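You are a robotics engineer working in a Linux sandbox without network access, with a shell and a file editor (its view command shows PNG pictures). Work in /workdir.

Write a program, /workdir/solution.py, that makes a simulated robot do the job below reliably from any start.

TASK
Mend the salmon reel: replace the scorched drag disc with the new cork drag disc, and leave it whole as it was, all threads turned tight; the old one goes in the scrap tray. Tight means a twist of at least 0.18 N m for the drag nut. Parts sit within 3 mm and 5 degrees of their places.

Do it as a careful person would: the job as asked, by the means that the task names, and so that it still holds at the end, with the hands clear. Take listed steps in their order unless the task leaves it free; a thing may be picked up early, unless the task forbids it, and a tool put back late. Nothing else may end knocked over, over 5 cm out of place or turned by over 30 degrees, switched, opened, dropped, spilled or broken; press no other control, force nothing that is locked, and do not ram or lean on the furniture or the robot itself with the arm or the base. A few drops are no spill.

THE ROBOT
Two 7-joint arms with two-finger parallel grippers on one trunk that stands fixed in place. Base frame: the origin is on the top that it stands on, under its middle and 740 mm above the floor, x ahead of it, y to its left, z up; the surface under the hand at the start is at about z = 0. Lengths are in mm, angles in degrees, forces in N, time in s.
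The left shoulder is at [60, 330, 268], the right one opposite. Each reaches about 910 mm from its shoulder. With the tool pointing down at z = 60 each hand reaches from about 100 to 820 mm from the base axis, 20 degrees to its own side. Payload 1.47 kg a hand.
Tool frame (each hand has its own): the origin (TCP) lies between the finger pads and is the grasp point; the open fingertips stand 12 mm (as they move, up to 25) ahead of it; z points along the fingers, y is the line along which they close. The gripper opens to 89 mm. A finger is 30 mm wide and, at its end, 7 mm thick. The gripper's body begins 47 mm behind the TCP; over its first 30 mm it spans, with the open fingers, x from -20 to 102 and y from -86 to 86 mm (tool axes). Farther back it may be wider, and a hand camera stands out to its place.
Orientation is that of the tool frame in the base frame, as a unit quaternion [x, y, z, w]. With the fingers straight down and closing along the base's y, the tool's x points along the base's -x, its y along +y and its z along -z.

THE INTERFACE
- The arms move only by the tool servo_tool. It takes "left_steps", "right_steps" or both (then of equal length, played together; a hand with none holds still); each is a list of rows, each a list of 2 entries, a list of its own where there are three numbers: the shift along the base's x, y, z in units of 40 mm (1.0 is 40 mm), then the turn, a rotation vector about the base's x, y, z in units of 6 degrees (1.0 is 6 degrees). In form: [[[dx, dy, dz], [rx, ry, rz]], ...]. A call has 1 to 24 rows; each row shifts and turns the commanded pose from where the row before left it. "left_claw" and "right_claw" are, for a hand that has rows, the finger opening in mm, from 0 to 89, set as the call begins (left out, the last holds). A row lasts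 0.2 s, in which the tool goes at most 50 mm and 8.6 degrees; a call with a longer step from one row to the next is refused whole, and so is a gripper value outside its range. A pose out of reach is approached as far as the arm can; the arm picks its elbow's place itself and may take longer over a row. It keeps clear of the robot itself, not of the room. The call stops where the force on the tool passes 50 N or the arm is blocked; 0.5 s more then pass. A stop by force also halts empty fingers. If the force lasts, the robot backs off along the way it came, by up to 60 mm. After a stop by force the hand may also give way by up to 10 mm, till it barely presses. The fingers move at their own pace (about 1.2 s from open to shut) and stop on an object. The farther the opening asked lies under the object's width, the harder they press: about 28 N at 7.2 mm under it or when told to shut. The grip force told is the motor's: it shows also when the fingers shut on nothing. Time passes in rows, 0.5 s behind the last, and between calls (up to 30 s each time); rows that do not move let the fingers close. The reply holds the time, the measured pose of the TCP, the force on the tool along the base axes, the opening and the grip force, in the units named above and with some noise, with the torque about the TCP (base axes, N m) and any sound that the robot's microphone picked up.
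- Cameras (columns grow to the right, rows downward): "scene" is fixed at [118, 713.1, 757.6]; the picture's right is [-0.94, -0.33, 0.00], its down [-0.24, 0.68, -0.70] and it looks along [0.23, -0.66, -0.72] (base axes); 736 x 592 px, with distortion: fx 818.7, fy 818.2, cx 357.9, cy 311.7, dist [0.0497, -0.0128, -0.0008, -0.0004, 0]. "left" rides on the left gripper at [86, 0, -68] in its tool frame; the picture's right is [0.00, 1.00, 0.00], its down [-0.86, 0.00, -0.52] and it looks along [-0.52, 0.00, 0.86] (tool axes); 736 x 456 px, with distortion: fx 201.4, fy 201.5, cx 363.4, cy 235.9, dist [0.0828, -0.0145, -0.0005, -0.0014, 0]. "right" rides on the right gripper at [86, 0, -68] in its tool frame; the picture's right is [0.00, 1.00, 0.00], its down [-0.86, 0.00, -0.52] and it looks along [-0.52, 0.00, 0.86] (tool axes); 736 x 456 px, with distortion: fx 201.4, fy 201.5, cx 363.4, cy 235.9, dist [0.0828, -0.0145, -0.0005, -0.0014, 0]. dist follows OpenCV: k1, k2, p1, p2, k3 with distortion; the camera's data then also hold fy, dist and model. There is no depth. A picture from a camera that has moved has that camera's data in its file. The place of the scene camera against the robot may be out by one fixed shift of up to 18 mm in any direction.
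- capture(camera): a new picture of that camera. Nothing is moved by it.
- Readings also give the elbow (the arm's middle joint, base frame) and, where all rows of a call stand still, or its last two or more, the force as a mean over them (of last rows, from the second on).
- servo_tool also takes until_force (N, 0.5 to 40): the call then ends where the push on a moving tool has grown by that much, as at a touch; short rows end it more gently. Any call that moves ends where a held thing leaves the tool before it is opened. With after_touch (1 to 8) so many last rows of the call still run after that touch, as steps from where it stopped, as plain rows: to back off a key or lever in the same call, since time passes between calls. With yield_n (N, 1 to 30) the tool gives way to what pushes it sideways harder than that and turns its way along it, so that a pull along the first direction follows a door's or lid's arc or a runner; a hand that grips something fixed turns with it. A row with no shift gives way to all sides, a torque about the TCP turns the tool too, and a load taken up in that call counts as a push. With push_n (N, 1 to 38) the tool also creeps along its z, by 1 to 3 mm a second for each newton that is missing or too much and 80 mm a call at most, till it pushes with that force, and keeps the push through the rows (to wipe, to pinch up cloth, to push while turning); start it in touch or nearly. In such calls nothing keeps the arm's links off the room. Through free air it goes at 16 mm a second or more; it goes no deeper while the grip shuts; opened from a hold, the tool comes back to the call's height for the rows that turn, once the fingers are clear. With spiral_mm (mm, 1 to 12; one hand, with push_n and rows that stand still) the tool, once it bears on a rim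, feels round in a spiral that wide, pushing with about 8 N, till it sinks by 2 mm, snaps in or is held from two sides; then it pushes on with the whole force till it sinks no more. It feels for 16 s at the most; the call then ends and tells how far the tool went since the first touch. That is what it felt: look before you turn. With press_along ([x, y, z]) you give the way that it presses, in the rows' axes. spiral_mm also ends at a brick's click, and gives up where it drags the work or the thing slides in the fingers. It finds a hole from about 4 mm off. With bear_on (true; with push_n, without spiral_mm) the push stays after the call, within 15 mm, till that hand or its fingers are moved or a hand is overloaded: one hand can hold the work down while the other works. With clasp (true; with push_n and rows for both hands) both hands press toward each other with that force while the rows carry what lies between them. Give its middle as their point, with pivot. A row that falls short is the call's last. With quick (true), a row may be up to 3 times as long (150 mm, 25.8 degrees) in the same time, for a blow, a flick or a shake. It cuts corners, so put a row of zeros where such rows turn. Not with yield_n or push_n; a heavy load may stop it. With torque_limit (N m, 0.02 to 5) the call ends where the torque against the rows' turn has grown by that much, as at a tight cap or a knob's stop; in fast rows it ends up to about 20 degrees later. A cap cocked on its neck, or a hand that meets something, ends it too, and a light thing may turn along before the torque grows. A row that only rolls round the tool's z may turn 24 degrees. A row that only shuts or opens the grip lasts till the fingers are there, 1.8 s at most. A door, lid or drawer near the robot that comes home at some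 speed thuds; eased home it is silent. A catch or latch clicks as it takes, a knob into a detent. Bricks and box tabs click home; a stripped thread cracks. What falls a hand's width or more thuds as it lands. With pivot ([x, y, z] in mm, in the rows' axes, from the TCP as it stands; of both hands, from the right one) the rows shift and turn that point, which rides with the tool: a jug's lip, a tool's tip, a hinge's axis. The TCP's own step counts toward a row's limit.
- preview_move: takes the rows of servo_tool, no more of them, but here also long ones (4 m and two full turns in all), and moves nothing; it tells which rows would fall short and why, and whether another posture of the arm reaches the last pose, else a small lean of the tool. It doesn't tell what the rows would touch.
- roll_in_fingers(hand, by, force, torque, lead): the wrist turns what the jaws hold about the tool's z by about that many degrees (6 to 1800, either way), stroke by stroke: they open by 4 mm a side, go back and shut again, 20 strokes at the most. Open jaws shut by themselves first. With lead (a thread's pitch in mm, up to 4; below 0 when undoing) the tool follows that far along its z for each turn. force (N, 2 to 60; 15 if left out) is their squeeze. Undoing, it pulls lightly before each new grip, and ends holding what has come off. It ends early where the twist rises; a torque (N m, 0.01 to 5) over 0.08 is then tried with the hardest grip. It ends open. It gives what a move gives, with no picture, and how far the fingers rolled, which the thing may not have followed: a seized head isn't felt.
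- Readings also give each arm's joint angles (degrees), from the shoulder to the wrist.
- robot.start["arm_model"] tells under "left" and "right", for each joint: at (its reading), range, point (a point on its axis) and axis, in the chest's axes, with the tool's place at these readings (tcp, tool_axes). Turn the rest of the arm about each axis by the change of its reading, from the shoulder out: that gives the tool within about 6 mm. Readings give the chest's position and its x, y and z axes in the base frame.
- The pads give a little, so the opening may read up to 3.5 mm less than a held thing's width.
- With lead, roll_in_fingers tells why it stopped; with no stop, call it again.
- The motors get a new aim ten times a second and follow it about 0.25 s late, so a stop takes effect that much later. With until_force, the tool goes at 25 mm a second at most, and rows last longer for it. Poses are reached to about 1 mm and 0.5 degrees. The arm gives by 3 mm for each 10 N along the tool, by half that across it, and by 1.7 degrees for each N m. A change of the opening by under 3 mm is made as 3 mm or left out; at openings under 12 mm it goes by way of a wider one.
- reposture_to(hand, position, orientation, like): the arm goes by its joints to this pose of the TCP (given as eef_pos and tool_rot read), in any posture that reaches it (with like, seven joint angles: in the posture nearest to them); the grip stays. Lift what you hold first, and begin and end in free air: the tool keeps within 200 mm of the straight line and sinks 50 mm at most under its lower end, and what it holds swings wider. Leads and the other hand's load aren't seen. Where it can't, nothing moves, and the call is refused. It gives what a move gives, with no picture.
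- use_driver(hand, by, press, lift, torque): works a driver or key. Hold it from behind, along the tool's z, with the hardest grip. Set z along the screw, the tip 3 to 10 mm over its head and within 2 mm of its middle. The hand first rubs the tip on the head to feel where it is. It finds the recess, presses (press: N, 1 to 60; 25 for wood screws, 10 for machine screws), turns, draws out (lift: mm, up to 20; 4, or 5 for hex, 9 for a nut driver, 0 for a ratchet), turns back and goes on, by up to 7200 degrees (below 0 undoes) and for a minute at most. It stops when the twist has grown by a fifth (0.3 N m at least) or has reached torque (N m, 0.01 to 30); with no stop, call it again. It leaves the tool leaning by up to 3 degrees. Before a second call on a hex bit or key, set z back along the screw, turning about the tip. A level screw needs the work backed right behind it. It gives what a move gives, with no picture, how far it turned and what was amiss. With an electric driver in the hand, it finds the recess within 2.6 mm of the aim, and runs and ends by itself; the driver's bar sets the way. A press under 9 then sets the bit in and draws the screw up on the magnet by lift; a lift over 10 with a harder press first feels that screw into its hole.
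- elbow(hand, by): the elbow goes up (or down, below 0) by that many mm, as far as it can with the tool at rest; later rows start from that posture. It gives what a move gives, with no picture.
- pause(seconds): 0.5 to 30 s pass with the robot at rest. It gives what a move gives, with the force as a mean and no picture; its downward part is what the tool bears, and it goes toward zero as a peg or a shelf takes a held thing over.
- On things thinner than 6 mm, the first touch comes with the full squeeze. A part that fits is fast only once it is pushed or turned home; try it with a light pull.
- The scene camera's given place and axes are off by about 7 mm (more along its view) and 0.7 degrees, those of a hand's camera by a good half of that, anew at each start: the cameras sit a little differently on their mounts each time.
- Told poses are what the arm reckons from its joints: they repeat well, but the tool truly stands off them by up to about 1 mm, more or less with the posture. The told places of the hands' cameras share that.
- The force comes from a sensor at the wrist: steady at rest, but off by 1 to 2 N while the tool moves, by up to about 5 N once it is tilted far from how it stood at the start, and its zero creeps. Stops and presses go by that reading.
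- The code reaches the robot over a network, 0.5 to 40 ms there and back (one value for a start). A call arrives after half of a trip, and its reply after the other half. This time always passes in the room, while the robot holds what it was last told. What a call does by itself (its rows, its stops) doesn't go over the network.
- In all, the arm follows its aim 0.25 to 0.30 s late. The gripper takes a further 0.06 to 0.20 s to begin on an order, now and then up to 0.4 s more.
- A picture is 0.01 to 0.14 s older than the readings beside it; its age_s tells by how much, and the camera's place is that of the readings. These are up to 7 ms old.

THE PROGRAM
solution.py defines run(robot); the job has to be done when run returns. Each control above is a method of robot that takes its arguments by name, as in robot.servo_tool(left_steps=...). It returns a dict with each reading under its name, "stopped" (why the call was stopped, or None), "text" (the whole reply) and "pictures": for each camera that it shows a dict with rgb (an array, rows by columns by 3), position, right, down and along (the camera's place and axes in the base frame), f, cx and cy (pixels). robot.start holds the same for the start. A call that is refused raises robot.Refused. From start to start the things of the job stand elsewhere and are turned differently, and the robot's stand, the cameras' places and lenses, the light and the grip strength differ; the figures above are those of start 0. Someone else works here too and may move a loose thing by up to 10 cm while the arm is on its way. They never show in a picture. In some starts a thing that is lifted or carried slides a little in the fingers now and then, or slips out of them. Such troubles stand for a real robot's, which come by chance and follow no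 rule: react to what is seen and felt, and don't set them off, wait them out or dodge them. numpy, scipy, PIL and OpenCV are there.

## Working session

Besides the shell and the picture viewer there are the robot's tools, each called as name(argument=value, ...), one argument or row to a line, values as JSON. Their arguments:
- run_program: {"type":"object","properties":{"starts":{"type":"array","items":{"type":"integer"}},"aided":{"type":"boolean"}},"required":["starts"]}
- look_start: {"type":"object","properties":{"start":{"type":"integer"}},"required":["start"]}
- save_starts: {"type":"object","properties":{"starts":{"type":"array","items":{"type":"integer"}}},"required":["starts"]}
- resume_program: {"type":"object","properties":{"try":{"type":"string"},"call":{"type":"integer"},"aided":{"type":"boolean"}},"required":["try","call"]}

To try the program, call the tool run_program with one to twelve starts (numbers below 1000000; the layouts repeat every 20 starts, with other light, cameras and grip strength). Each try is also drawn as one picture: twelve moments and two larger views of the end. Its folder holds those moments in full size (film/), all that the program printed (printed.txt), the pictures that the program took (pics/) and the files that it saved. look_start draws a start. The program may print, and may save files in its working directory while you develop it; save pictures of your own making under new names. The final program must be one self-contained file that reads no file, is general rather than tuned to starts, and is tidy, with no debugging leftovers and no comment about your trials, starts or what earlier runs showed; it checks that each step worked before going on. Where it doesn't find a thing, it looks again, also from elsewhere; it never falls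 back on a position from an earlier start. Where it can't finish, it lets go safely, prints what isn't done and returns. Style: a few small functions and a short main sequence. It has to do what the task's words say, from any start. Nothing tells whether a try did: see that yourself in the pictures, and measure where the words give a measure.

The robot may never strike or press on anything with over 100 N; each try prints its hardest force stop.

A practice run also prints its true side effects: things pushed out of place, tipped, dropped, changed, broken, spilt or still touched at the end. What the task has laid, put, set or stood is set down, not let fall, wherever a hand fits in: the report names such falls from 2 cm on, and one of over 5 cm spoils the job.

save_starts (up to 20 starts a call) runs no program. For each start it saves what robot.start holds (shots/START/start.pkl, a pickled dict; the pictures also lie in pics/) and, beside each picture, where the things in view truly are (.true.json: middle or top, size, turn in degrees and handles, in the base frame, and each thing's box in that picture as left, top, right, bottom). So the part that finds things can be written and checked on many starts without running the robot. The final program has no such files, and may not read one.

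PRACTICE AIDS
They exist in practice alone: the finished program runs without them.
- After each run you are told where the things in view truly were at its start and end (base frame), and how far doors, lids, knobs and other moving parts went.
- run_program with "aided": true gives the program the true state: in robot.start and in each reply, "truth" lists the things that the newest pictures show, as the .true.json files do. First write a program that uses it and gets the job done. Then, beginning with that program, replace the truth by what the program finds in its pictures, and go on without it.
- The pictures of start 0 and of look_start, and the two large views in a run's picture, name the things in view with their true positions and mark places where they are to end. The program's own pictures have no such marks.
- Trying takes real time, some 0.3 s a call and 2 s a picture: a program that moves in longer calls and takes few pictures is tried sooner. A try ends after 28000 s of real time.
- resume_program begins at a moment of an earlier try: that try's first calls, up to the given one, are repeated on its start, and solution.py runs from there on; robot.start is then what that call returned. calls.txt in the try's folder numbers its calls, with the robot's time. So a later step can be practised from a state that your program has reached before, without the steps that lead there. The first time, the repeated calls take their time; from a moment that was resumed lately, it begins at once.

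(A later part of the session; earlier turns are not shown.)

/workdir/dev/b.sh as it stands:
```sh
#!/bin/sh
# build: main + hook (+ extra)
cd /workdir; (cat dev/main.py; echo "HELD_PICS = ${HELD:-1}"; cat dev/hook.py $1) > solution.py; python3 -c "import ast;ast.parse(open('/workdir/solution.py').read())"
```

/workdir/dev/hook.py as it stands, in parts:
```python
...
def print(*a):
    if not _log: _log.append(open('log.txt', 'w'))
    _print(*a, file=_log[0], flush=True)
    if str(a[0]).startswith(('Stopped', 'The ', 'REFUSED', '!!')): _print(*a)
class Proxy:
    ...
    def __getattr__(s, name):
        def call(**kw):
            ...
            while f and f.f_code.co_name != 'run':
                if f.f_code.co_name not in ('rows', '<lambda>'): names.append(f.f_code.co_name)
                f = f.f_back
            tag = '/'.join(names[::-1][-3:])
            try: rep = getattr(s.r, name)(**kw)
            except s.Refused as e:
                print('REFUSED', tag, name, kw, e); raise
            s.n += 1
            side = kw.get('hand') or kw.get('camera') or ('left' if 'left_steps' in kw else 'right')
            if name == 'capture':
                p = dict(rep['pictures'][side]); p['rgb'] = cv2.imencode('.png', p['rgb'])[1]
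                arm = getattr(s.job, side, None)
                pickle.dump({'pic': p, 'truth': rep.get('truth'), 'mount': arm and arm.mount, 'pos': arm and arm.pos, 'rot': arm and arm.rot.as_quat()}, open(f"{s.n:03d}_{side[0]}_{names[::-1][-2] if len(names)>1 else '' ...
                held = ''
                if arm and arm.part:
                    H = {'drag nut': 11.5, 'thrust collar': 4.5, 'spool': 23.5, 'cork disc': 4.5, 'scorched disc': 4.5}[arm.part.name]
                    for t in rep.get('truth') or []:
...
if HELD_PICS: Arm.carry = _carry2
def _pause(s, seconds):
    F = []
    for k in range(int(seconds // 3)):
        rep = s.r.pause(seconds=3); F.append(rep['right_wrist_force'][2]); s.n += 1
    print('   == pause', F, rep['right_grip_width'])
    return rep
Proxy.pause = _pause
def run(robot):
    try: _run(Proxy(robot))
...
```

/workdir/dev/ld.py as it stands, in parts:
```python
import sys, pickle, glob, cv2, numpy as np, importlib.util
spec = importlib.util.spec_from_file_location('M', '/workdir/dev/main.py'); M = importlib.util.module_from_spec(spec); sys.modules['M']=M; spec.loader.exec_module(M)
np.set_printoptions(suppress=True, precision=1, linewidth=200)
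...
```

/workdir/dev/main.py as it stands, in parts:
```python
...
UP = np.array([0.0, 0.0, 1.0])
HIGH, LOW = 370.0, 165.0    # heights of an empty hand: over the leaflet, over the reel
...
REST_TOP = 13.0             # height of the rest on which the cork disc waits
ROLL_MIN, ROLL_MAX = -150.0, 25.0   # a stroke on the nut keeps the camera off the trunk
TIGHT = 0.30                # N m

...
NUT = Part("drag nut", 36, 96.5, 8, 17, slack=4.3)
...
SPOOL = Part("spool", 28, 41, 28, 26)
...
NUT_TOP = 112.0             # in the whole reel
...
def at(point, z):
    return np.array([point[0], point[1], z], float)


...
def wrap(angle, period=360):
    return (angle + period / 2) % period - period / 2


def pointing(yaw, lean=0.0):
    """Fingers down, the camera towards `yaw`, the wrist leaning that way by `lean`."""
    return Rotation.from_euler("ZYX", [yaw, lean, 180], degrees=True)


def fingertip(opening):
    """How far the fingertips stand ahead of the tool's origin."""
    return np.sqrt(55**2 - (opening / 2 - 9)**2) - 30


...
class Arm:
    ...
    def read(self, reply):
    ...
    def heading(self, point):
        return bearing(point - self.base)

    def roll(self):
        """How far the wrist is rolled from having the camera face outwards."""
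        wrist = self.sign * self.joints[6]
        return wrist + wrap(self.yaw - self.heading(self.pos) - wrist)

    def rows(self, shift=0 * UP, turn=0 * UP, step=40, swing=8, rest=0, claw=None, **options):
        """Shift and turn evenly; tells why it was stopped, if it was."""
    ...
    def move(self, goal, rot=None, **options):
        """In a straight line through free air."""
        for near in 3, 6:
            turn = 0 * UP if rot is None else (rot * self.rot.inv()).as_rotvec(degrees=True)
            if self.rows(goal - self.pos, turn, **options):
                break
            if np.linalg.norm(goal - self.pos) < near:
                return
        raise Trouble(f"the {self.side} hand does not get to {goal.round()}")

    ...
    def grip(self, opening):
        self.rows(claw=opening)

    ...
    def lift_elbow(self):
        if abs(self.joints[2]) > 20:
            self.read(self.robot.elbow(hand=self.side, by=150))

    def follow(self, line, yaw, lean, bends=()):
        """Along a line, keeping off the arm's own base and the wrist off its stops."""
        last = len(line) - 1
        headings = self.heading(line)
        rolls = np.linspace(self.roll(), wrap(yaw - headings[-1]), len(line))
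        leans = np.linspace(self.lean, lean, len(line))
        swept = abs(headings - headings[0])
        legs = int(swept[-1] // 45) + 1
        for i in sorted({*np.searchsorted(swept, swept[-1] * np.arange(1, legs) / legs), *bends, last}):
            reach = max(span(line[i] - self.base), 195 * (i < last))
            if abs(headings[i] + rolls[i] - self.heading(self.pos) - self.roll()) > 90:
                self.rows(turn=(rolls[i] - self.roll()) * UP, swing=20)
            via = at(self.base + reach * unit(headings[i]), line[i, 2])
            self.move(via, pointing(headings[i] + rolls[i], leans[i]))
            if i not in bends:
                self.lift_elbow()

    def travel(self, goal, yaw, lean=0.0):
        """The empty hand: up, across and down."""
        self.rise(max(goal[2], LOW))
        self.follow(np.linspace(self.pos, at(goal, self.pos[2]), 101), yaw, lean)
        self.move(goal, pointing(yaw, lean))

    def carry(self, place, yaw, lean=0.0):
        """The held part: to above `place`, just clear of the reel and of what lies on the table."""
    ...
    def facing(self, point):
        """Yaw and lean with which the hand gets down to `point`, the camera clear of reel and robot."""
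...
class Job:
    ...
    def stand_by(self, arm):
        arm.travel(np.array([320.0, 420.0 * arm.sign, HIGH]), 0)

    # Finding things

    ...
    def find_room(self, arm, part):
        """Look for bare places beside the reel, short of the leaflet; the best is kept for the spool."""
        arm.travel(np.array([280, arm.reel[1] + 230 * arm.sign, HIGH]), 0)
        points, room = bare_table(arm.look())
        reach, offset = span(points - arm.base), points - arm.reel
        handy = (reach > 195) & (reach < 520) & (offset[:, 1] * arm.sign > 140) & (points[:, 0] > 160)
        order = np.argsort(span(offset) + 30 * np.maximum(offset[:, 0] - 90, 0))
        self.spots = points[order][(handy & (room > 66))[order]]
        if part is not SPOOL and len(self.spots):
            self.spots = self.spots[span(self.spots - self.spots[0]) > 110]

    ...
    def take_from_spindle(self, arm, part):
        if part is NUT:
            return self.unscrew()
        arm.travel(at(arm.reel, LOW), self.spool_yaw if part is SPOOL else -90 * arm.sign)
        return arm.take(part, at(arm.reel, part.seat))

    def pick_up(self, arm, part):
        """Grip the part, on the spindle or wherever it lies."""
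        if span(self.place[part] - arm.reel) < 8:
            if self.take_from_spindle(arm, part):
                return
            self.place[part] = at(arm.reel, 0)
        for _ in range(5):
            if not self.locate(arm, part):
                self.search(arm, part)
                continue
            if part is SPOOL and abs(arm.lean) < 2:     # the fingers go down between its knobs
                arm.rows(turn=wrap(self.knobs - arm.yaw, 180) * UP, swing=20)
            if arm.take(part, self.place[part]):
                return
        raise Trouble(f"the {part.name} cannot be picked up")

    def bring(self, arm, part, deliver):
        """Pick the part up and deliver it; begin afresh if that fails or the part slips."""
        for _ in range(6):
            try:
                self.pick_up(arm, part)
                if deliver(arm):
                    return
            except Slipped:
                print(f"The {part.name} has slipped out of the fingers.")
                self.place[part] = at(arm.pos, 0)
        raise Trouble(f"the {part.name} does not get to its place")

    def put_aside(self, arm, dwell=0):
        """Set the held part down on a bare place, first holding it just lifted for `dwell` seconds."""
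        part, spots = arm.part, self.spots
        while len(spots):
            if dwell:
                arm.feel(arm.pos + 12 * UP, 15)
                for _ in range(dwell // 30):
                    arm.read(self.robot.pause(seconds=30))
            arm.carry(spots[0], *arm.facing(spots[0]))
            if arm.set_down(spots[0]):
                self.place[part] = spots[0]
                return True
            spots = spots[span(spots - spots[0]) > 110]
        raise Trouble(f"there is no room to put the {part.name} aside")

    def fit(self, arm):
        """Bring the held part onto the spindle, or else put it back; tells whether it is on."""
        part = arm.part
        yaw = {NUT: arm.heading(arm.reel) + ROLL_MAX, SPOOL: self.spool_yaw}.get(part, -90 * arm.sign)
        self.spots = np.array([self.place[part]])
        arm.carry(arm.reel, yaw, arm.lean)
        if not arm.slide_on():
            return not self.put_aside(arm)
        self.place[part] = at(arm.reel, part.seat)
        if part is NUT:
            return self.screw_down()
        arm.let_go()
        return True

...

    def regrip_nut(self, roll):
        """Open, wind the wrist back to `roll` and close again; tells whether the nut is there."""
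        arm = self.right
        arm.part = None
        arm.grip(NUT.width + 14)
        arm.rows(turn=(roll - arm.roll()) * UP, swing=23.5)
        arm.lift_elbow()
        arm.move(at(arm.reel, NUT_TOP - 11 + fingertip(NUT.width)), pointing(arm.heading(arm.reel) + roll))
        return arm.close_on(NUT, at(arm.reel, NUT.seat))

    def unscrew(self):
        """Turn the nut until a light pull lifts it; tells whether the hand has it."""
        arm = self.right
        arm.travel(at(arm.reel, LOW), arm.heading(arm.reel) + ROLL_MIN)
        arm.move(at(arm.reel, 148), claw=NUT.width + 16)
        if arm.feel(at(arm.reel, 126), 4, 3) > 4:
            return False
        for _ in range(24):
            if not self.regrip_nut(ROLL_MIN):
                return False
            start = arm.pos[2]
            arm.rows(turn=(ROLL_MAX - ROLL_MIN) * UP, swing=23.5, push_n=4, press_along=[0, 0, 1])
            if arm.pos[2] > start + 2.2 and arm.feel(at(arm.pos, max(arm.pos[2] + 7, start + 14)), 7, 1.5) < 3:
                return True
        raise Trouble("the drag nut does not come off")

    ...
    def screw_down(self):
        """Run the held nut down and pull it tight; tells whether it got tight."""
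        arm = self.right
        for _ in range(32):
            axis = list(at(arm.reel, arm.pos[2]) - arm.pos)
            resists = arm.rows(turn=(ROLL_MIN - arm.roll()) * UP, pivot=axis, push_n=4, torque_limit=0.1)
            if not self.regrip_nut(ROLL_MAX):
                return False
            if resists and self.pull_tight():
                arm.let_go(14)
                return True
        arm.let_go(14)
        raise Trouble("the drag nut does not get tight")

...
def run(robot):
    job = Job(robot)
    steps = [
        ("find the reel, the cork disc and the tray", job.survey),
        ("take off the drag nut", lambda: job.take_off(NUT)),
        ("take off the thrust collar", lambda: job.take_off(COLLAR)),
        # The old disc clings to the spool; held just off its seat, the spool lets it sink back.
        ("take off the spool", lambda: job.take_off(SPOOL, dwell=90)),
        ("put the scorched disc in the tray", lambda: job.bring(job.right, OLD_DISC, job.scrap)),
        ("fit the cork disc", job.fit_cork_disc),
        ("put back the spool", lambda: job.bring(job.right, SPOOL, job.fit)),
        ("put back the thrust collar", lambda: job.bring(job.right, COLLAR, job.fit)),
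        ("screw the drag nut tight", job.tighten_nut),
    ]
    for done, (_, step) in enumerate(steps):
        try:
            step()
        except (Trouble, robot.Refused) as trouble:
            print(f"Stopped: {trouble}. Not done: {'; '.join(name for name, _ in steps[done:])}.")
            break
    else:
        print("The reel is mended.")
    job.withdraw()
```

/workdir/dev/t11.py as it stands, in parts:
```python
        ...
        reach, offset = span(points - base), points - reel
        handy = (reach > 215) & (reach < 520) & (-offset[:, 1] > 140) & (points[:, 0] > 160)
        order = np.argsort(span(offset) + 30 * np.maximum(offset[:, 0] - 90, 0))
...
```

```bash
cd /workdir && python3 - <<'E'
p='dev/main.py'; s=open(p).read()
def rep(a,b,n=1):
    global s
    assert s.count(a)==n,(a,s.count(a)); s=s.replace(a,b)
rep('''        for near in 3, 6:
            turn = 0 * UP if rot is None else (rot * self.rot.inv()).as_rotvec(degrees=True)
            if self.rows(goal - self.pos, turn, **options):
                break
            if np.linalg.norm(goal - self.pos) < near:
                return
''','''        for near in 3, 6, 6:
            turn = 0 * UP if rot is None else (rot * self.rot.inv()).as_rotvec(degrees=True)
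            if self.rows(goal - self.pos, turn, **options):
                break
            if np.linalg.norm(goal - self.pos) < near:
                return
            if self.joints[3] > 178:    # folded as far as it goes
                self.swing_elbow()
''')
rep('''    def follow(self, line''','''    def swing_elbow(self):
        """To the side on which the arm folds tightest and its shoulder is clear of the reel."""
        if self.joints[2] > -12:
            like = self.joints + (self.joints[2] + 30) * np.array([1, 0, -1, 0, -1, 0, 1])
            self.read(self.robot.reposture_to(hand=self.side, position=list(self.pos),
                                              orientation=list(self.rot.as_quat()), like=list(like)))

    def follow(self, line''')
rep('''        legs = int(swept[-1] // 45) + 1
''','''        legs = int(swept[-1] // 35) + 1
''')
rep("195 * (i < last))","200 * (i < last))")
rep('''        arm.travel(np.array([320.0, 420.0 * arm.sign, HIGH]), 0)
''','''        arm.travel(np.array([320.0, 420.0 * arm.sign, HIGH]), 0)
        arm.swing_elbow()
''')
rep("handy = (reach > 195)","handy = (reach > 215)")
rep('''            if part is SPOOL and abs(arm.lean) < 2:     # the fingers go down between its knobs
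                arm.rows(turn=wrap(self.knobs - arm.yaw, 180) * UP, swing=20)
''','''            if part is SPOOL:       # the fingers go down between its knobs
                most = 90 if abs(arm.lean) < 2 else 55
                arm.rows(turn=np.clip(wrap(self.knobs - arm.yaw, 180), -most, most) * UP, swing=20)
''')
rep('''                self.place[part] = at(arm.pos, 0)
''','''                self.place[part] = at(arm.pos, 0)
                arm.grip(part.width + 16)
''')
rep('''            arm.carry(spots[0], *arm.facing(spots[0]))
''','''            yaw = arm.facing(spots[0])[0] if abs(arm.lean) < 2 else arm.heading(spots[0])
            arm.carry(spots[0], yaw, arm.lean)
''')
rep('''        yaw = {NUT: arm.heading(arm.reel) + ROLL_MAX, SPOOL: self.spool_yaw}.get(part, -90 * arm.sign)
''','''        yaw = self.spool_yaw + wrap(arm.yaw - self.knobs, 180) if part is SPOOL else -90 * arm.sign
''')
rep('''            return self.unscrew()
''','''            return self.unscrew()
        self.knobs = self.spool_yaw
''')
rep('''ROLL_MIN, ROLL_MAX = -150.0, 25.0   # a stroke on the nut keeps the camera off the trunk
''','''YAW_MIN, YAW_MAX = -75.0, 90.0      # a stroke on the nut keeps the camera off the robot
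''')
rep('''    def regrip_nut(self, roll):
        """Open, wind the wrist back to `roll` and close again; tells whether the nut is there."""
        arm = self.right
        arm.part = None
        arm.grip(NUT.width + 14)
        arm.rows(turn=(roll - arm.roll()) * UP, swing=23.5)
        arm.lift_elbow()
        arm.move(at(arm.reel, NUT_TOP - 11 + fingertip(NUT.width)), pointing(arm.heading(arm.reel) + roll))
''','''    def regrip_nut(self, yaw):
        """Open, wind the wrist back to `yaw` and close again; tells whether the nut is there."""
        arm = self.right
        arm.part = None
        arm.grip(NUT.width + 14)
        arm.rows(turn=(yaw - arm.yaw) * UP, swing=23.5)
        arm.lift_elbow()
        arm.move(at(arm.reel, NUT_TOP - 11 + fingertip(NUT.width)), pointing(yaw))
''')
rep("arm.travel(at(arm.reel, LOW), arm.heading(arm.reel) + ROLL_MIN)","arm.travel(at(arm.reel, LOW), YAW_MIN)")
rep("self.regrip_nut(ROLL_MIN)","self.regrip_nut(YAW_MIN)")
rep("(ROLL_MAX - ROLL_MIN) * UP","(YAW_MAX - YAW_MIN) * UP")
rep("turn=(ROLL_MIN - arm.roll()) * UP","turn=(YAW_MIN - arm.yaw) * UP")
rep("self.regrip_nut(ROLL_MAX)","self.regrip_nut(YAW_MAX)")
rep("dwell=90","dwell=240")
open(p,'w').write(s)
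E
grep -n "ROLL_" dev/main.py; grep -n "unscrew" runs/035_start8/log.txt | cut -c1-200 | tail -22
```

```text
166:138   175 r unscrew/regrip_nut/move            [209.9 -48.9 125.4] e[-88.2  -0.6] f[-0.1  0.   0.5] t-0.01 w50.1 j[47, -21, 16, 155, 8, 46, 144] 
168:140   179 r pick_up/take_from_spindle/unscrew  [210.3 -50.6 126.1] e[86.8 -0.3] f[ 3.3 -2.4 -4.4] t-0.04 w35.3 j[71, -22, -10, 156, -5, 45, -21] 
169:141   181 r unscrew/regrip_nut/grip            [210.3 -50.5 126.1] e[87.  -0.5] f[-0.1  0.4  0.1] t-0.01 w49.6 j[71, -22, -10, 156, -5, 45, -22] 
170:142   183 r take_from_spindle/unscrew/regrip_nut [209.6 -49.4 128. ] e[-88.9   0. ] f[-0.1  0.5  0.3] t-0.01 w49.6 j[42, -22, 20, 156, 11, 46, 143] 
171:143   184 r unscrew/regrip_nut/lift_elbow      [209.8 -49.5 128. ] e[-88.5   0.1] f[-0.1  0.4  0.1] t-0.01 w49.6 j[42, -22, 20, 155, 11, 46, 142] 
173:144   184 r unscrew/regrip_nut/move            [209.4 -49.5 125.2] e[-88.1  -0.2] f[-0.2  0.   0.2] t-0.01 w49.6 j[42, -22, 21, 156, 10, 45, 142] 
175:146   188 r pick_up/take_from_spindle/unscrew  [210.3 -50.3 125.7] e[87.1 -0.3] f[ 3.4 -2.8 -4.9] t-0.03 w34.7 j[67, -21, -6, 156, -2, 45, -24] 
176:147   190 r unscrew/regrip_nut/grip            [210.3 -50.2 125.7] e[87.2 -0.3] f[0.1 0.2 0.1] t-0.01 w50.4 j[67, -21, -6, 156, -2, 45, -24] 
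177:148   192 r take_from_spindle/unscrew/regrip_nut [210.1 -49.8 128.5] e[-88.7  -0.4] f[0.  0.2 0.2] t-0.01 w50.4 j[37, -23, 26, 155, 13, 47, 140] 
178:149   192 r unscrew/regrip_nut/lift_elbow      [210.  -49.6 127.5] e[-88.7  -0.4] f[0.  0.5 0.1] t-0.01 w50.4 j[37, -23, 26, 155, 13, 47, 140] 
180:150   193 r unscrew/regrip_nut/move            [209.7 -49.9 125.1] e[-88.2   0.1] f[-0.1  0.3  0. ] t-0.01 w50.4 j[37, -23, 26, 156, 13, 46, 140] 
182:152   197 r pick_up/take_from_spindle/unscrew  [210.  -50.  126.2] e[86.7 -0.1] f[ 5.1  1.  -4.3] t-0.03 w35.3 j[63, -21, -2, 156, -1, 45, -24] 
183:153   198 r unscrew/regrip_nut/grip            [210.1 -50.  126.2] e[86.8 -0.1] f[0.1 0.2 0.3] t-0.01 w49.6 j[63, -21, -2, 156, 0, 45, -25] 
184:154   201 r take_from_spindle/unscrew/regrip_nut [209.6 -49.4 127.1] e[-88.2   0.2] f[0.1 0.2 0.3] t-0.01 w49.6 j[34, -24, 29, 156, 16, 46, 138] 
185:155   202 r unscrew/regrip_nut/lift_elbow      [209.6 -49.6 127.1] e[-87.9   0.2] f[0.2 0.3 0. ] t-0.01 w49.6 j[56, -21, 6, 156, 3, 45, 148] 
187:156   203 r unscrew/regrip_nut/move            [209.8 -49.3 126.3] e[-88.4  -0.3] f[0.2 0.2 0.2] t-0.01 w49.6 j[56, -21, 6, 156, 3, 45, 148] 
189:158   206 r pick_up/take_from_spindle/unscrew  [210.2 -50.7 127.3] e[86.9 -0.1] f[ 0.4 -2.2 -4.6] t-0.03 w35.6 j[79, -22, -18, 156, -9, 46, -18] 
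190:159   208 r unscrew/regrip_nut/grip            [210.2 -50.8 127.2] e[86.8 -0.2] f[0.1 0.6 0.2] t-0.01 w50.1 j[79, -22, -18, 156, -9, 46, -18] 
191:160   210 r take_from_spindle/unscrew/regrip_nut [209.8 -49.3 128.6] e[-88.5   0. ] f[-0.4  0.3  0.4] t0.0 w50.1 j[50, -22, 12, 156, 6, 46, 145] 
192:161   211 r unscrew/regrip_nut/move            [209.7 -50.  125.5] e[-87.7  -0.1] f[ 0.1  0.3 -0.1] t-0.01 w50.1 j[50, -21, 12, 156, 6, 45, 145] 
194:163   215 r pick_up/take_from_spindle/unscrew  [210.  -49.6 133.1] e[87.5  0. ] f[0.  0.4 0. ] t-0.01 w35.6 j[74, -22, -12, 155, -6, 47, -21] 
195:164   216 r take_from_spindle/unscrew/feel     [210.  -49.9 139.6] e[87.2  0. ] f[ 0.2 -0.1 -0.3] t-0.01 w35.6 j[74, -23, -12, 155, -6, 48, -20] 
```

```bash
cd /workdir && python3 - <<'E'
p='dev/hook.py'; s=open(p).read()
s=s.replace('''def _pause(s, seconds):
    F = []
    for k in range(int(seconds // 3)):
        rep = s.r.pause(seconds=3); F.append(rep['right_wrist_force'][2]); s.n += 1
    print('   == pause', F, rep['right_grip_width'])
    return rep
Proxy.pause = _pause
''','')
s=s.replace("side = kw.get('hand') or kw.get('camera') or ('left' if 'left_steps' in kw else 'right')","side = kw.get('hand') or kw.get('camera') or ('left' if 'left_steps' in kw else 'right')")
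open(p,'w').write(s)
E
HELD=0 dev/b.sh
```

```text
(no output)
```

run_program(
  starts=[2,6,9,10,24,33,38,39,27,31,34,20],
  aided=true,
)

```text
start 2: the program ran to its end; ended at 939 s after 475 calls; force stops 0; side effects: none; picture: runs/037_start2/film.png
truly, at the start (base frame, mm): cork drag disc middle [187.0, 292.0, 18.0], turned -107.0 degrees; reel spool middle [210.0, 50.0, 64.0], turned -90.0 degrees; thrust collar middle [210.0, 50.0, 84.0], turned -90.0 degrees; drag nut middle [210.0, 50.0, 101.0], turned -90.0 degrees; reel scrap top [280.0, -260.0, 4.0], turned -90.0 degrees; reel leaflet middle [487.0, 59.0, 133.0], turned -90.0 degrees; disc rest middle [187.0, 292.0, 7.0], turned -107.0 degrees; scrap tray middle [280.0, -260.0, 11.0], turned -90.0 degrees
truly, at the end (base frame, mm): cork drag disc middle [210.0, 50.0, 37.0], turned -180.0 degrees; reel spool middle [210.0, 50.0, 65.0], turned -90.0 degrees; drag nut middle [210.0, 50.0, 101.0], turned 56.0 degrees; scorched drag disc middle [281.0, -262.0, 9.0], turned -92.0 degrees; reel scrap top [280.0, -260.0, 4.0], turned -90.0 degrees; reel leaflet middle [487.0, 59.0, 133.0], turned -90.0 degrees; disc rest middle [187.0, 292.0, 7.0], turned -107.0 degrees; scrap tray middle [280.0, -260.0, 11.0], turned -90.0 degrees
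The reel is mended.

start 6: the program ran to its end; ended at 945 s after 482 calls; force stops 0; side effects: none; picture: runs/037_start6/film.png
truly, at the start (base frame, mm): cork drag disc middle [193.0, 204.0, 18.0], turned -87.0 degrees; reel spool middle [160.0, 50.0, 64.0], turned -90.0 degrees; thrust collar middle [160.0, 50.0, 84.0], turned -90.0 degrees; drag nut middle [160.0, 50.0, 101.0], turned -90.0 degrees; reel scrap top [230.0, -260.0, 4.0], turned -90.0 degrees; reel leaflet middle [485.0, -56.0, 133.0], turned -99.0 degrees; disc rest middle [193.0, 204.0, 7.0], turned -87.0 degrees; scrap tray middle [230.0, -260.0, 11.0], turned -90.0 degrees
truly, at the end (base frame, mm): cork drag disc middle [160.0, 50.0, 37.0], turned -45.0 degrees; reel spool middle [160.0, 50.0, 65.0], turned -90.0 degrees; thrust collar middle [160.0, 50.0, 84.0], turned -90.0 degrees; drag nut middle [160.0, 50.0, 101.0], turned 64.0 degrees; scorched drag disc middle [229.0, -260.0, 9.0], turned -90.0 degrees; reel scrap top [230.0, -260.0, 4.0], turned -90.0 degrees; disc rest middle [193.0, 204.0, 7.0], turned -87.0 degrees; reel leaflet middle [485.0, -56.0, 133.0], turned -99.0 degrees; scrap tray middle [230.0, -260.0, 11.0], turned -90.0 degrees
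The reel is mended.

start 9: the program ran to its end; ended at 904 s after 452 calls; force stops 0; side effects: none; picture: runs/037_start9/film.png
truly, at the start (base frame, mm): cork drag disc middle [190.0, 267.0, 18.0], turned -60.0 degrees; reel spool middle [260.0, 0.0, 64.0], turned -90.0 degrees; thrust collar middle [260.0, 0.0, 84.0], turned -90.0 degrees; drag nut middle [260.0, 0.0, 101.0], turned -90.0 degrees; reel scrap top [330.0, -310.0, 4.0], turned -90.0 degrees; reel leaflet middle [541.0, 2.0, 133.0], turned -83.0 degrees; disc rest middle [190.0, 267.0, 7.0], turned -60.0 degrees; scrap tray middle [330.0, -310.0, 11.0], turned -90.0 degrees
truly, at the end (base frame, mm): cork drag disc middle [260.0, 0.0, 37.0], turned -124.0 degrees; reel spool middle [260.0, 0.0, 65.0], turned -90.0 degrees; thrust collar middle [260.0, 0.0, 84.0], turned -90.0 degrees; drag nut middle [260.0, 0.0, 101.0], turned 60.0 degrees; scorched drag disc middle [330.0, -314.0, 9.0], turned -84.0 degrees; reel scrap top [330.0, -310.0, 4.0], turned -90.0 degrees; reel leaflet middle [541.0, 2.0, 133.0], turned -83.0 degrees; disc rest middle [190.0, 267.0, 7.0], turned -60.0 degrees; scrap tray middle [330.0, -310.0, 11.0], turned -90.0 degrees
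The reel is mended.

start 10: the program ran to its end; ended at 926 s after 467 calls; force stops 0; side effects: none; picture: runs/037_start10/film.png
truly, at the start (base frame, mm): cork drag disc middle [215.0, 408.0, 18.0], turned -114.0 degrees; reel spool middle [160.0, 150.0, 64.0], turned -90.0 degrees; thrust collar middle [160.0, 150.0, 84.0], turned -90.0 degrees; drag nut middle [160.0, 150.0, 101.0], turned -90.0 degrees; reel scrap top [230.0, -160.0, 4.0], turned -90.0 degrees; reel leaflet middle [479.0, 127.0, 133.0], turned -80.0 degrees; disc rest middle [215.0, 408.0, 7.0], turned -114.0 degrees; scrap tray middle [230.0, -160.0, 11.0], turned -90.0 degrees
truly, at the end (base frame, mm): cork drag disc middle [160.0, 150.0, 37.0], turned 131.0 degrees; reel spool middle [160.0, 150.0, 65.0], turned -90.0 degrees; drag nut middle [160.0, 150.0, 101.0], turned 52.0 degrees; scorched drag disc middle [230.0, -161.0, 9.0], turned -90.0 degrees; reel scrap top [230.0, -160.0, 4.0], turned -90.0 degrees; reel leaflet middle [479.0, 127.0, 133.0], turned -80.0 degrees; disc rest middle [215.0, 408.0, 7.0], turned -114.0 degrees; scrap tray middle [230.0, -160.0, 11.0], turned -90.0 degrees
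The reel is mended.

start 24: the program ran to its end; ended at 799 s after 425 calls; force stops 0; side effects: none; picture: runs/037_start24/film.png
truly, at the start (base frame, mm): cork drag disc middle [118.0, 171.0, 18.0], turned -122.0 degrees; reel spool middle [160.0, -50.0, 64.0], turned -90.0 degrees; thrust collar middle [160.0, -50.0, 84.0], turned -90.0 degrees; drag nut middle [160.0, -50.0, 101.0], turned -90.0 degrees; reel scrap top [230.0, -360.0, 4.0], turned -90.0 degrees; reel leaflet middle [446.0, -10.0, 133.0], turned -81.0 degrees; scrap tray middle [230.0, -360.0, 11.0], turned -90.0 degrees
truly, at the end (base frame, mm): cork drag disc middle [160.0, -50.0, 37.0], turned -142.0 degrees; reel spool middle [160.0, -50.0, 65.0], turned -90.0 degrees; thrust collar middle [160.0, -50.0, 85.0], turned -90.0 degrees; drag nut middle [194.0, -501.0, 12.0], turned 74.0 degrees; scorched drag disc middle [231.0, -359.0, 9.0], turned 172.0 degrees; reel scrap top [230.0, -360.0, 4.0], turned -90.0 degrees; reel leaflet middle [446.0, -10.0, 133.0], turned -81.0 degrees; disc rest middle [118.0, 171.0, 7.0], turned -122.0 degrees
Stopped: the drag nut is nowhere to be seen. Not done: screw the drag nut tight.

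start 33: the program ran to its end; ended at 961 s after 484 calls; force stops 0; side effects: none; picture: runs/037_start33/film.png
truly, at the start (base frame, mm): cork drag disc middle [78.0, 217.0, 18.0], turned -90.0 degrees; reel spool middle [160.0, 0.0, 64.0], turned -90.0 degrees; thrust collar middle [160.0, 0.0, 84.0], turned -90.0 degrees; drag nut middle [160.0, 0.0, 101.0], turned -90.0 degrees; reel scrap top [230.0, -310.0, 4.0], turned -90.0 degrees; reel leaflet middle [485.0, -104.0, 133.0], turned -81.0 degrees; scrap tray middle [230.0, -310.0, 11.0], turned -90.0 degrees
truly, at the end (base frame, mm): cork drag disc middle [160.0, 0.0, 37.0], turned -99.0 degrees; reel spool middle [160.0, 0.0, 65.0], turned -90.0 degrees; thrust collar middle [160.0, 0.0, 84.0], turned -113.0 degrees; drag nut middle [160.0, 0.0, 101.0], turned 64.0 degrees; scorched drag disc middle [230.0, -309.0, 9.0], turned 178.0 degrees; reel scrap top [230.0, -310.0, 4.0], turned -90.0 degrees; disc rest middle [78.0, 217.0, 7.0], turned -90.0 degrees; reel leaflet middle [485.0, -104.0, 133.0], turned -81.0 degrees; scrap tray middle [230.0, -310.0, 11.0], turned -90.0 degrees
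The reel is mended.

start 38: the program ran to its end; ended at 997 s after 492 calls; force stops 0; side effects: none; picture: runs/037_start38/film.png
truly, at the start (base frame, mm): cork drag disc middle [178.0, 285.0, 18.0], turned -94.0 degrees; reel spool middle [210.0, 0.0, 64.0], turned -90.0 degrees; thrust collar middle [210.0, 0.0, 84.0], turned -90.0 degrees; drag nut middle [210.0, 0.0, 101.0], turned -90.0 degrees; reel scrap top [280.0, -310.0, 4.0], turned -90.0 degrees; reel leaflet middle [431.0, 75.0, 133.0], turned -83.0 degrees; scrap tray middle [280.0, -310.0, 11.0], turned -90.0 degrees
truly, at the end (base frame, mm): cork drag disc middle [210.0, 0.0, 37.0], turned -165.0 degrees; reel spool middle [210.0, 0.0, 65.0], turned -90.0 degrees; thrust collar middle [210.0, 0.0, 84.0], turned -69.0 degrees; drag nut middle [210.0, 0.0, 101.0], turned 63.0 degrees; scorched drag disc middle [280.0, -313.0, 9.0], turned -90.0 degrees; reel scrap top [280.0, -310.0, 4.0], turned -90.0 degrees; reel leaflet middle [431.0, 75.0, 133.0], turned -83.0 degrees; disc rest middle [178.0, 285.0, 7.0], turned -94.0 degrees; scrap tray middle [280.0, -310.0, 11.0], turned -90.0 degrees
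The reel is mended.

start 39: the program ran to its end; ended at 312 s after 243 calls; force stops 0; side effects: none; picture: runs/037_start39/film.png
truly, at the start (base frame, mm): cork drag disc middle [201.0, 325.0, 18.0], turned -92.0 degrees; reel spool middle [210.0, 150.0, 64.0], turned -90.0 degrees; thrust collar middle [210.0, 150.0, 84.0], turned -90.0 degrees; drag nut middle [210.0, 150.0, 101.0], turned -90.0 degrees; reel scrap top [280.0, -160.0, 4.0], turned -90.0 degrees; reel leaflet middle [524.0, 63.0, 133.0], turned -88.0 degrees; scrap tray middle [280.0, -160.0, 11.0], turned -90.0 degrees; disc rest middle [201.0, 325.0, 7.0], turned -92.0 degrees
truly, at the end (base frame, mm): cork drag disc middle [201.0, 325.0, 18.0], turned -92.0 degrees; reel spool middle [210.0, 150.0, 65.0], turned -90.0 degrees; thrust collar middle [166.0, 162.0, 73.0], turned -130.0 degrees; drag nut middle [161.0, -48.0, 12.0], turned 62.0 degrees; reel scrap top [280.0, -160.0, 4.0], turned -90.0 degrees; reel leaflet middle [524.0, 63.0, 133.0], turned -88.0 degrees; disc rest middle [201.0, 325.0, 7.0], turned -92.0 degrees; scrap tray middle [280.0, -160.0, 11.0], turned -90.0 degrees
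The thrust collar has slipped out of the fingers.
Stopped: the thrust collar is nowhere to be seen. Not done: take off the thrust collar; take off the spool; put the scorched disc in the tray; fit the cork disc; put back the spool; put back the thrust collar; screw the drag nut tight.

start 27: the program ran to its end; ended at 953 s after 480 calls; force stops 0; side effects: none; picture: runs/037_start27/film.png
truly, at the start (base frame, mm): cork drag disc middle [65.0, 188.0, 18.0], turned -60.0 degrees; reel spool middle [210.0, 0.0, 64.0], turned -90.0 degrees; thrust collar middle [210.0, 0.0, 84.0], turned -90.0 degrees; drag nut middle [210.0, 0.0, 101.0], turned -90.0 degrees; reel scrap top [280.0, -310.0, 4.0], turned -90.0 degrees; reel leaflet middle [512.0, 48.0, 133.0], turned -106.0 degrees; scrap tray middle [280.0, -310.0, 11.0], turned -90.0 degrees
truly, at the end (base frame, mm): cork drag disc middle [210.0, 0.0, 37.0], turned -66.0 degrees; reel spool middle [210.0, 0.0, 65.0], turned -92.0 degrees; thrust collar middle [210.0, 0.0, 84.0], turned -112.0 degrees; drag nut middle [210.0, 0.0, 101.0], turned 62.0 degrees; scorched drag disc middle [282.0, -312.0, 9.0], turned -90.0 degrees; reel scrap top [280.0, -310.0, 4.0], turned -90.0 degrees; reel leaflet middle [512.0, 48.0, 133.0], turned -106.0 degrees; disc rest middle [65.0, 188.0, 7.0], turned -60.0 degrees; scrap tray middle [280.0, -310.0, 11.0], turned -90.0 degrees
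The reel is mended.

start 31: the program ran to its end; ended at 946 s after 475 calls; force stops 0; side effects: none; picture: runs/037_start31/film.png
truly, at the start (base frame, mm): cork drag disc middle [235.0, 441.0, 18.0], turned -104.0 degrees; reel spool middle [160.0, 150.0, 64.0], turned -90.0 degrees; thrust collar middle [160.0, 150.0, 84.0], turned -90.0 degrees; drag nut middle [160.0, 150.0, 101.0], turned -90.0 degrees; reel scrap top [230.0, -160.0, 4.0], turned -90.0 degrees; reel leaflet middle [399.0, 216.0, 133.0], turned -89.0 degrees; disc rest middle [235.0, 441.0, 7.0], turned -104.0 degrees; scrap tray middle [230.0, -160.0, 11.0], turned -90.0 degrees
truly, at the end (base frame, mm): cork drag disc middle [160.0, 150.0, 37.0], turned -105.0 degrees; reel spool middle [160.0, 150.0, 65.0], turned -90.0 degrees; thrust collar middle [160.0, 150.0, 84.0], turned -114.0 degrees; drag nut middle [160.0, 150.0, 101.0], turned 72.0 degrees; scorched drag disc middle [229.0, -161.0, 9.0], turned -98.0 degrees; reel scrap top [230.0, -160.0, 4.0], turned -90.0 degrees; reel leaflet middle [399.0, 216.0, 133.0], turned -89.0 degrees; disc rest middle [235.0, 441.0, 7.0], turned -104.0 degrees; scrap tray middle [230.0, -160.0, 11.0], turned -90.0 degrees
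The reel is mended.

start 34: the program ran to its end; ended at 954 s after 476 calls; force stops 0; side effects: none; picture: runs/037_start34/film.png
truly, at the start (base frame, mm): cork drag disc middle [134.0, 201.0, 18.0], turned -86.0 degrees; reel spool middle [160.0, 50.0, 64.0], turned -90.0 degrees; thrust collar middle [160.0, 50.0, 84.0], turned -90.0 degrees; drag nut middle [160.0, 50.0, 101.0], turned -90.0 degrees; reel scrap top [230.0, -260.0, 4.0], turned -90.0 degrees; reel leaflet middle [450.0, 134.0, 133.0], turned -110.0 degrees; scrap tray middle [230.0, -260.0, 11.0], turned -90.0 degrees; disc rest middle [134.0, 201.0, 7.0], turned -86.0 degrees
truly, at the end (base frame, mm): cork drag disc middle [160.0, 50.0, 37.0], turned -104.0 degrees; reel spool middle [160.0, 50.0, 65.0], turned -90.0 degrees; thrust collar middle [160.0, 50.0, 84.0], turned -91.0 degrees; drag nut middle [160.0, 50.0, 101.0], turned 60.0 degrees; scorched drag disc middle [230.0, -262.0, 9.0], turned -90.0 degrees; reel scrap top [230.0, -260.0, 4.0], turned -90.0 degrees; disc rest middle [134.0, 201.0, 7.0], turned -86.0 degrees; reel leaflet middle [450.0, 134.0, 133.0], turned -110.0 degrees; scrap tray middle [230.0, -260.0, 11.0], turned -90.0 degrees
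The reel is mended.

start 20: the program ran to its end; ended at 1454 s after 507 calls; force stops 0; side effects: none; picture: runs/037_start20/film.png
truly, at the start (base frame, mm): cork drag disc middle [279.0, 315.0, 18.0], turned -116.0 degrees; reel spool middle [260.0, 100.0, 64.0], turned -90.0 degrees; thrust collar middle [260.0, 100.0, 84.0], turned -90.0 degrees; drag nut middle [260.0, 100.0, 101.0], turned -90.0 degrees; reel scrap top [330.0, -210.0, 4.0], turned -90.0 degrees; reel leaflet middle [493.0, 119.0, 133.0], turned -100.0 degrees; scrap tray middle [330.0, -210.0, 11.0], turned -90.0 degrees; disc rest middle [279.0, 315.0, 7.0], turned -116.0 degrees
truly, at the end (base frame, mm): cork drag disc middle [260.0, 100.0, 37.0], turned -114.0 degrees; reel spool middle [260.0, 100.0, 65.0], turned 90.0 degrees; thrust collar middle [260.0, 100.0, 84.0], turned -84.0 degrees; drag nut middle [260.0, 100.0, 101.0], turned 56.0 degrees; scorched drag disc middle [331.0, -213.0, 9.0], turned -88.0 degrees; reel scrap top [330.0, -210.0, 4.0], turned -90.0 degrees; reel leaflet middle [493.0, 119.0, 133.0], turned -100.0 degrees; disc rest middle [278.0, 315.0, 7.0], turned -116.0 degrees; scrap tray middle [330.0, -210.0, 11.0], turned -90.0 degrees
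The spool has slipped out of the fingers.
The spool has slipped out of the fingers.
The reel is mended.
```

```bash
cd /workdir && for s in 2 31; do grep "pull_tight\|nut_top" runs/037_start$s/log.txt | cut -c1-150 | tail -12; done; echo; grep -v TRUTH runs/037_start24/log.txt | tail -48 | cut -c1-190; ls runs/037_start24/*.pkl | tail -12
```

```text
467   928 r fit/screw_down/pull_tight          [209.9  50.3 125.8] e[84.2  0.1] f[ 0.3 -0.1  0.5] t0.21 w35.3 j[36, -3, 33, 138, 3, 45, -18] 
468   929 r fit/screw_down/pull_tight          [209.9  50.3 125.8] e[78.2  0.2] f[-0.4 -0.2  1.1] t0.4 w35.3 j[36, -3, 33, 138, 3, 45, -12] 
469   930 r fit/screw_down/pull_tight          [209.9  50.3 125.8] e[72.8 -0. ] f[ 1.7 -0.7  0.3] t0.45 w35.3 j[35, -3, 33, 138, 2, 44, -6] 
470   931 r fit/screw_down/pull_tight          [209.9  50.2 125.7] e[67.   0.1] f[ 1.5 -0.3  0. ] t0.67 w35.3 j[35, -4, 33, 138, 3, 44, 0] 
472   933 r new/nut_top/move                   [209.3  50.2 154.7] e[65.9 -0.1] f[ 0.3 -0.5  0.1] t0.0 w50.2 j[35, -7, 33, 136, 5, 50, -1] 
473   935 r new/nut_top/grip                   [209.4  50.4 155.1] e[65.9 -0.1] f[ 0.3 -0.4  0. ] t0.01 w14.1 j[35, -7, 33, 136, 5, 50, -1] 
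474   938 r new/nut_top/feel                   [209.6  50.3 137.2] e[65.9 -0.1] f[0.7 0.  0.3] t0.0 w14.1 j[35, -5, 33, 138, 4, 46, 0] the force on th
   == nut_top 112.23637566535481
465   933 r fit/screw_down/pull_tight          [159.9 150.5 125.8] e[84.4  0.2] f[ 1.4 -0.1  0. ] t0.2 w35.9 j[43, 14, 37, 120, -11, 49, 2] 
466   934 r fit/screw_down/pull_tight          [159.9 150.5 125.8] e[78.2  0.2] f[1.6 0.5 0. ] t0.13 w35.9 j[44, 14, 36, 120, -11, 49, 8] 
467   935 r fit/screw_down/pull_tight          [160.  150.5 125.7] e[72.5  0.1] f[1.5 1.7 0. ] t0.33 w35.6 j[44, 14, 35, 121, -11, 49, 13] 
468   936 r fit/screw_down/pull_tight          [160.  150.5 125.8] e[66.4 -0. ] f[ 0.6 -0.5  0.3] t0.29 w34.8 j[45, 14, 35, 121, -10, 49, 19] 
469   937 r fit/screw_down/pull_tight          [160.  150.3 125.7] e[60.8  0.1] f[ 2.3  1.5 -0.1] t0.4 w34.8 j[46, 14, 34, 121, -10, 48, 25] 
470   938 r fit/screw_down/pull_tight          [160.  150.3 125.7] e[55.1  0.3] f[ 0.7 -0.3  0.3] t0.62 w35.1 j[46, 14, 33, 120, -10, 49, 30] 
472   940 r new/nut_top/move                   [159.3 149.8 154.5] e[54.1  0.2] f[-0.2 -0.2  0. ] t-0.01 w49.7 j[46, 10, 34, 119, -7, 53, 30] 
473   942 r new/nut_top/grip                   [159.2 150.  154.5] e[54.1  0.2] f[ 0.  -0.1  0.1] t-0.01 w13.5 j[46, 10, 34, 119, -7, 53, 30] 
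474   945 r new/nut_top/feel                   [159.3 150.3 137.7] e[54.1  0.3] f[-0.2 -0.3  0.8] t-0.01 w13.5 j[46, 12, 34, 120, -9, 50, 30] the forc
   == nut_top 112.73637566535481

385   757 r new/locate/grip                    [ 193.4 -501.7  106.7] e[90.2 -0.2] f[ 0.5  0.  -0.1] t0.02 w70.0 j[-47, -46, -7, 175, -6, 51, -138] 
386   758 r new/locate/look                    [ 193.4 -501.8  106.7] e[90.2 -0.2] f[ 0.6 -0.1 -0.2] t0.02 w70.0 j[-47, -46, -7, 175, -6, 51, -138] 
387 PIC new/locate/look
   == locate ('drag nut', False, array([ 193.4, -501.9,    0. ]))
388   760 r travel/rise/move                   [ 193.  -501.7  370. ] e[90.2 -0.2] f[ 0.4 -0.1 -0.3] t0.02 w70.0 j[-45, -50, -4, 132, -3, 97, -138] 
389   761 r travel/follow/move                 [ 248.4 -398.   369.7] e[64.6  0.3] f[ 0.6 -0.1 -0.4] t0.02 w70.0 j[-51, -56, 15, 133, 12, 102, -105] 
390   762 r travel/follow/move                 [ 255.9 -289.3  370.1] e[50.3 -0.3] f[0.3 0.1 0.2] t0.03 w70.0 j[-53, -67, 25, 132, 25, 111, -83] 
391   764 r travel/follow/lift_elbow           [ 256.  -289.8  370. ] e[50.2 -0.4] f[ 0.5 -0.1 -0.3] t0.02 w70.0 j[-1, -54, 6, 134, 5, 99, -47] 
      > right hand out of reach, approached as far as the arm can: row 1
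392   766 r travel/follow/move                 [ 270.  -129.8  370.6] e[-0.2  0.1] f[ 0.1 -0.3  0. ] t0.02 w70.0 j[-17, -49, 35, 123, 26, 100, 12] 
393   768 r travel/follow/lift_elbow           [ 269.9 -130.3  369.7] e[-0.   0.1] f[ 0.6 -0.3 -0.5] t0.02 w70.0 j[38, -36, 4, 125, 2, 91, 41] 
      > right hand out of reach, approached as far as the arm can: row 1
394   768 r search/travel/move                 [ 269.6 -130.5  370.8] e[-0.  -0.3] f[ 0.6 -0.1 -0.3] t0.02 w70.0 j[38, -36, 4, 125, 2, 90, 41] 
395   769 r new/search/look                    [ 269.5 -130.5  370.9] e[-0.  -0.3] f[ 0.5  0.  -0.5] t0.02 w70.0 j[38, -36, 4, 125, 2, 90, 41] 
396 PIC new/search/look
397   771 r travel/follow/move                 [ 281.3 -224.7  370.5] e[ 1.9 -0. ] f[ 0.5  0.  -0.4] t0.02 w70.0 j[36, -45, -6, 130, -4, 94, 29] 
398   772 r travel/follow/move                 [ 289.4 -300.4  371.1] e[0. 0.] f[ 0.5 -0.1 -0.6] t0.01 w70.0 j[33, -49, -14, 131, -10, 97, 22] 
399   772 r search/travel/move                 [ 290.1 -299.4  369.9] e[0. 0.] f[ 0.5 -0.1 -0.3] t0.02 w70.0 j[33, -49, -13, 131, -11, 97, 23] 
400   774 r new/search/look                    [ 290.1 -299.4  370. ] e[0. 0.] f[ 0.4 -0.1 -0.3] t0.02 w70.0 j[33, -49, -13, 131, -11, 97, 23] 
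401 PIC new/search/look
402   775 r travel/follow/move                 [ 274.2 -190.1  369.8] e[ 5.7 -0.2] f[ 0.5 -0.3 -0.3] t0.02 w70.0 j[39, -42, -3, 129, -2, 93, 30] 
403   777 r travel/follow/move                 [250.7 -20.2 369.5] e[0.1 0.2] f[ 0.9 -0.2 -0.5] t0.02 w70.0 j[40, -22, 14, 115, 6, 87, 53] 
404   777 r search/travel/move                 [250.6 -20.4 370.5] e[0.1 0.2] f[ 0.3 -0.3 -0.3] t0.02 w70.0 j[40, -22, 14, 115, 6, 87, 53] 
405   778 r new/search/look                    [250.7 -20.4 370.5] e[0.1 0.2] f[ 0.4 -0.2 -0.3] t0.02 w70.0 j[40, -22, 14, 115, 6, 87, 53] 
406 PIC new/search/look
407   780 r travel/follow/move                 [ 282.5 -196.4  370.3] e[ 6.1 -0.2] f[ 0.6  0.1 -0.5] t0.02 w70.0 j[37, -42, -4, 129, -3, 93, 28] 
408   782 r travel/follow/move                 [ 305.2 -317.4  370.3] e[1.5 0.3] f[ 0.6 -0.1 -0.1] t0.02 w70.0 j[32, -47, -17, 129, -12, 96, 18] 
409   783 r travel/follow/move                 [ 330.4 -450.6  370.6] e[0.1 0. ] f[ 0.8  0.1 -0.4] t0.02 w70.0 j[30, -45, -32, 123, -23, 97, 3] 
410   784 r travel/follow/lift_elbow           [ 330.3 -449.5  370.1] e[0.1 0. ] f[ 0.4 -0.1 -0.3] t0.02 w70.0 j[4, -37, -18, 124, -11, 91, -11] 
      > right hand out of reach, approached as far as the arm can: row 1
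411   785 r search/travel/move                 [ 330.1 -449.7  370. ] e[ 0.1 -0. ] f[ 0.4  0.  -0.4] t0.01 w70.0 j[4, -37, -18, 124, -11, 92, -11] 
412   786 r new/search/look                    [ 330. -450.  370.] e[ 0.1 -0. ] f[ 0.5  0.  -0.2] t0.02 w70.0 j[4, -37, -18, 124, -11, 92, -11] 
413 PIC new/search/look
414   787 r travel/follow/move                 [ 283.3 -316.8  370.4] e[-4.1 -0.2] f[ 0.7 -0.1 -0.3] t0.02 w70.0 j[5, -48, -1, 132, -1, 96, 9] 
415   789 r travel/follow/move                 [ 249.9 -219.6  369.5] e[-0.2  0.2] f[ 0.5  0.  -0.4] t0.02 w70.0 j[9, -50, 11, 132, 8, 98, 18] 
416   789 r search/travel/move                 [ 250.8 -220.7  370.6] e[0.3 0.3] f[ 0.4 -0.1 -0.4] t0.02 w70.0 j[9, -50, 11, 132, 8, 98, 17] 
417   790 r new/search/look                    [ 250.8 -220.8  370.5] e[0.3 0.3] f[ 0.5 -0.1 -0.4] t0.02 w70.0 j[9, -50, 11, 132, 8, 98, 17] 
418 PIC new/search/look
419   792 r travel/follow/move                 [ 249.7 -117.2  370.1] e[6.5 0. ] f[ 0.6  0.1 -0.4] t0.02 w70.0 j[12, -41, 22, 125, 14, 94, 24] 
420   793 r travel/follow/lift_elbow           [ 250.  -118.2  370.8] e[ 6.8 -0.1] f[ 0.5 -0.1 -0.3] t0.02 w70.0 j[20, -39, 18, 126, 11, 92, 28] 
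      > right hand out of reach, approached as far as the arm can: row 1
421   795 r travel/follow/move                 [250.   99.4 370.1] e[ 0.  -0.2] f[0.7 0.  0. ] t0.02 w70.0 j[18, -2, 47, 95, 1, 86, 65] 
422   796 r travel/follow/lift_elbow           [250.3  99.5 370.1] e[ 0.  -0.2] f[ 0.6 -0.1  0. ] t0.02 w70.0 j[18, -2, 47, 95, 1, 86, 65] 
      > right hand out of reach, approached as far as the arm can: row 1
423   798 r search/travel/move                 [249.3 100.8 369.8] e[0.  0.2] f[ 0.5 -0.1 -0.5] t0.02 w70.0 j[18, -2, 47, 95, 2, 86, 65] 
424   799 r new/search/look                    [249.3 100.9 369.9] e[0.  0.2] f[ 0.5 -0.1 -0.6] t0.02 w70.0 j[18, -2, 47, 95, 2, 86, 65] 
425 PIC new/search/look
Stopped: the drag nut is nowhere to be seen. Not done: screw the drag nut tight.
runs/037_start24/316_r_locate.pkl
runs/037_start24/321_r_locate.pkl
runs/037_start24/346_r_locate.pkl
runs/037_start24/351_r_locate.pkl
runs/037_start24/382_r_locate.pkl
runs/037_start24/387_r_locate.pkl
runs/037_start24/396_r_search.pkl
runs/037_start24/401_r_search.pkl
runs/037_start24/406_r_search.pkl
runs/037_start24/413_r_search.pkl
runs/037_start24/418_r_search.pkl
runs/037_start24/425_r_search.pkl
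```

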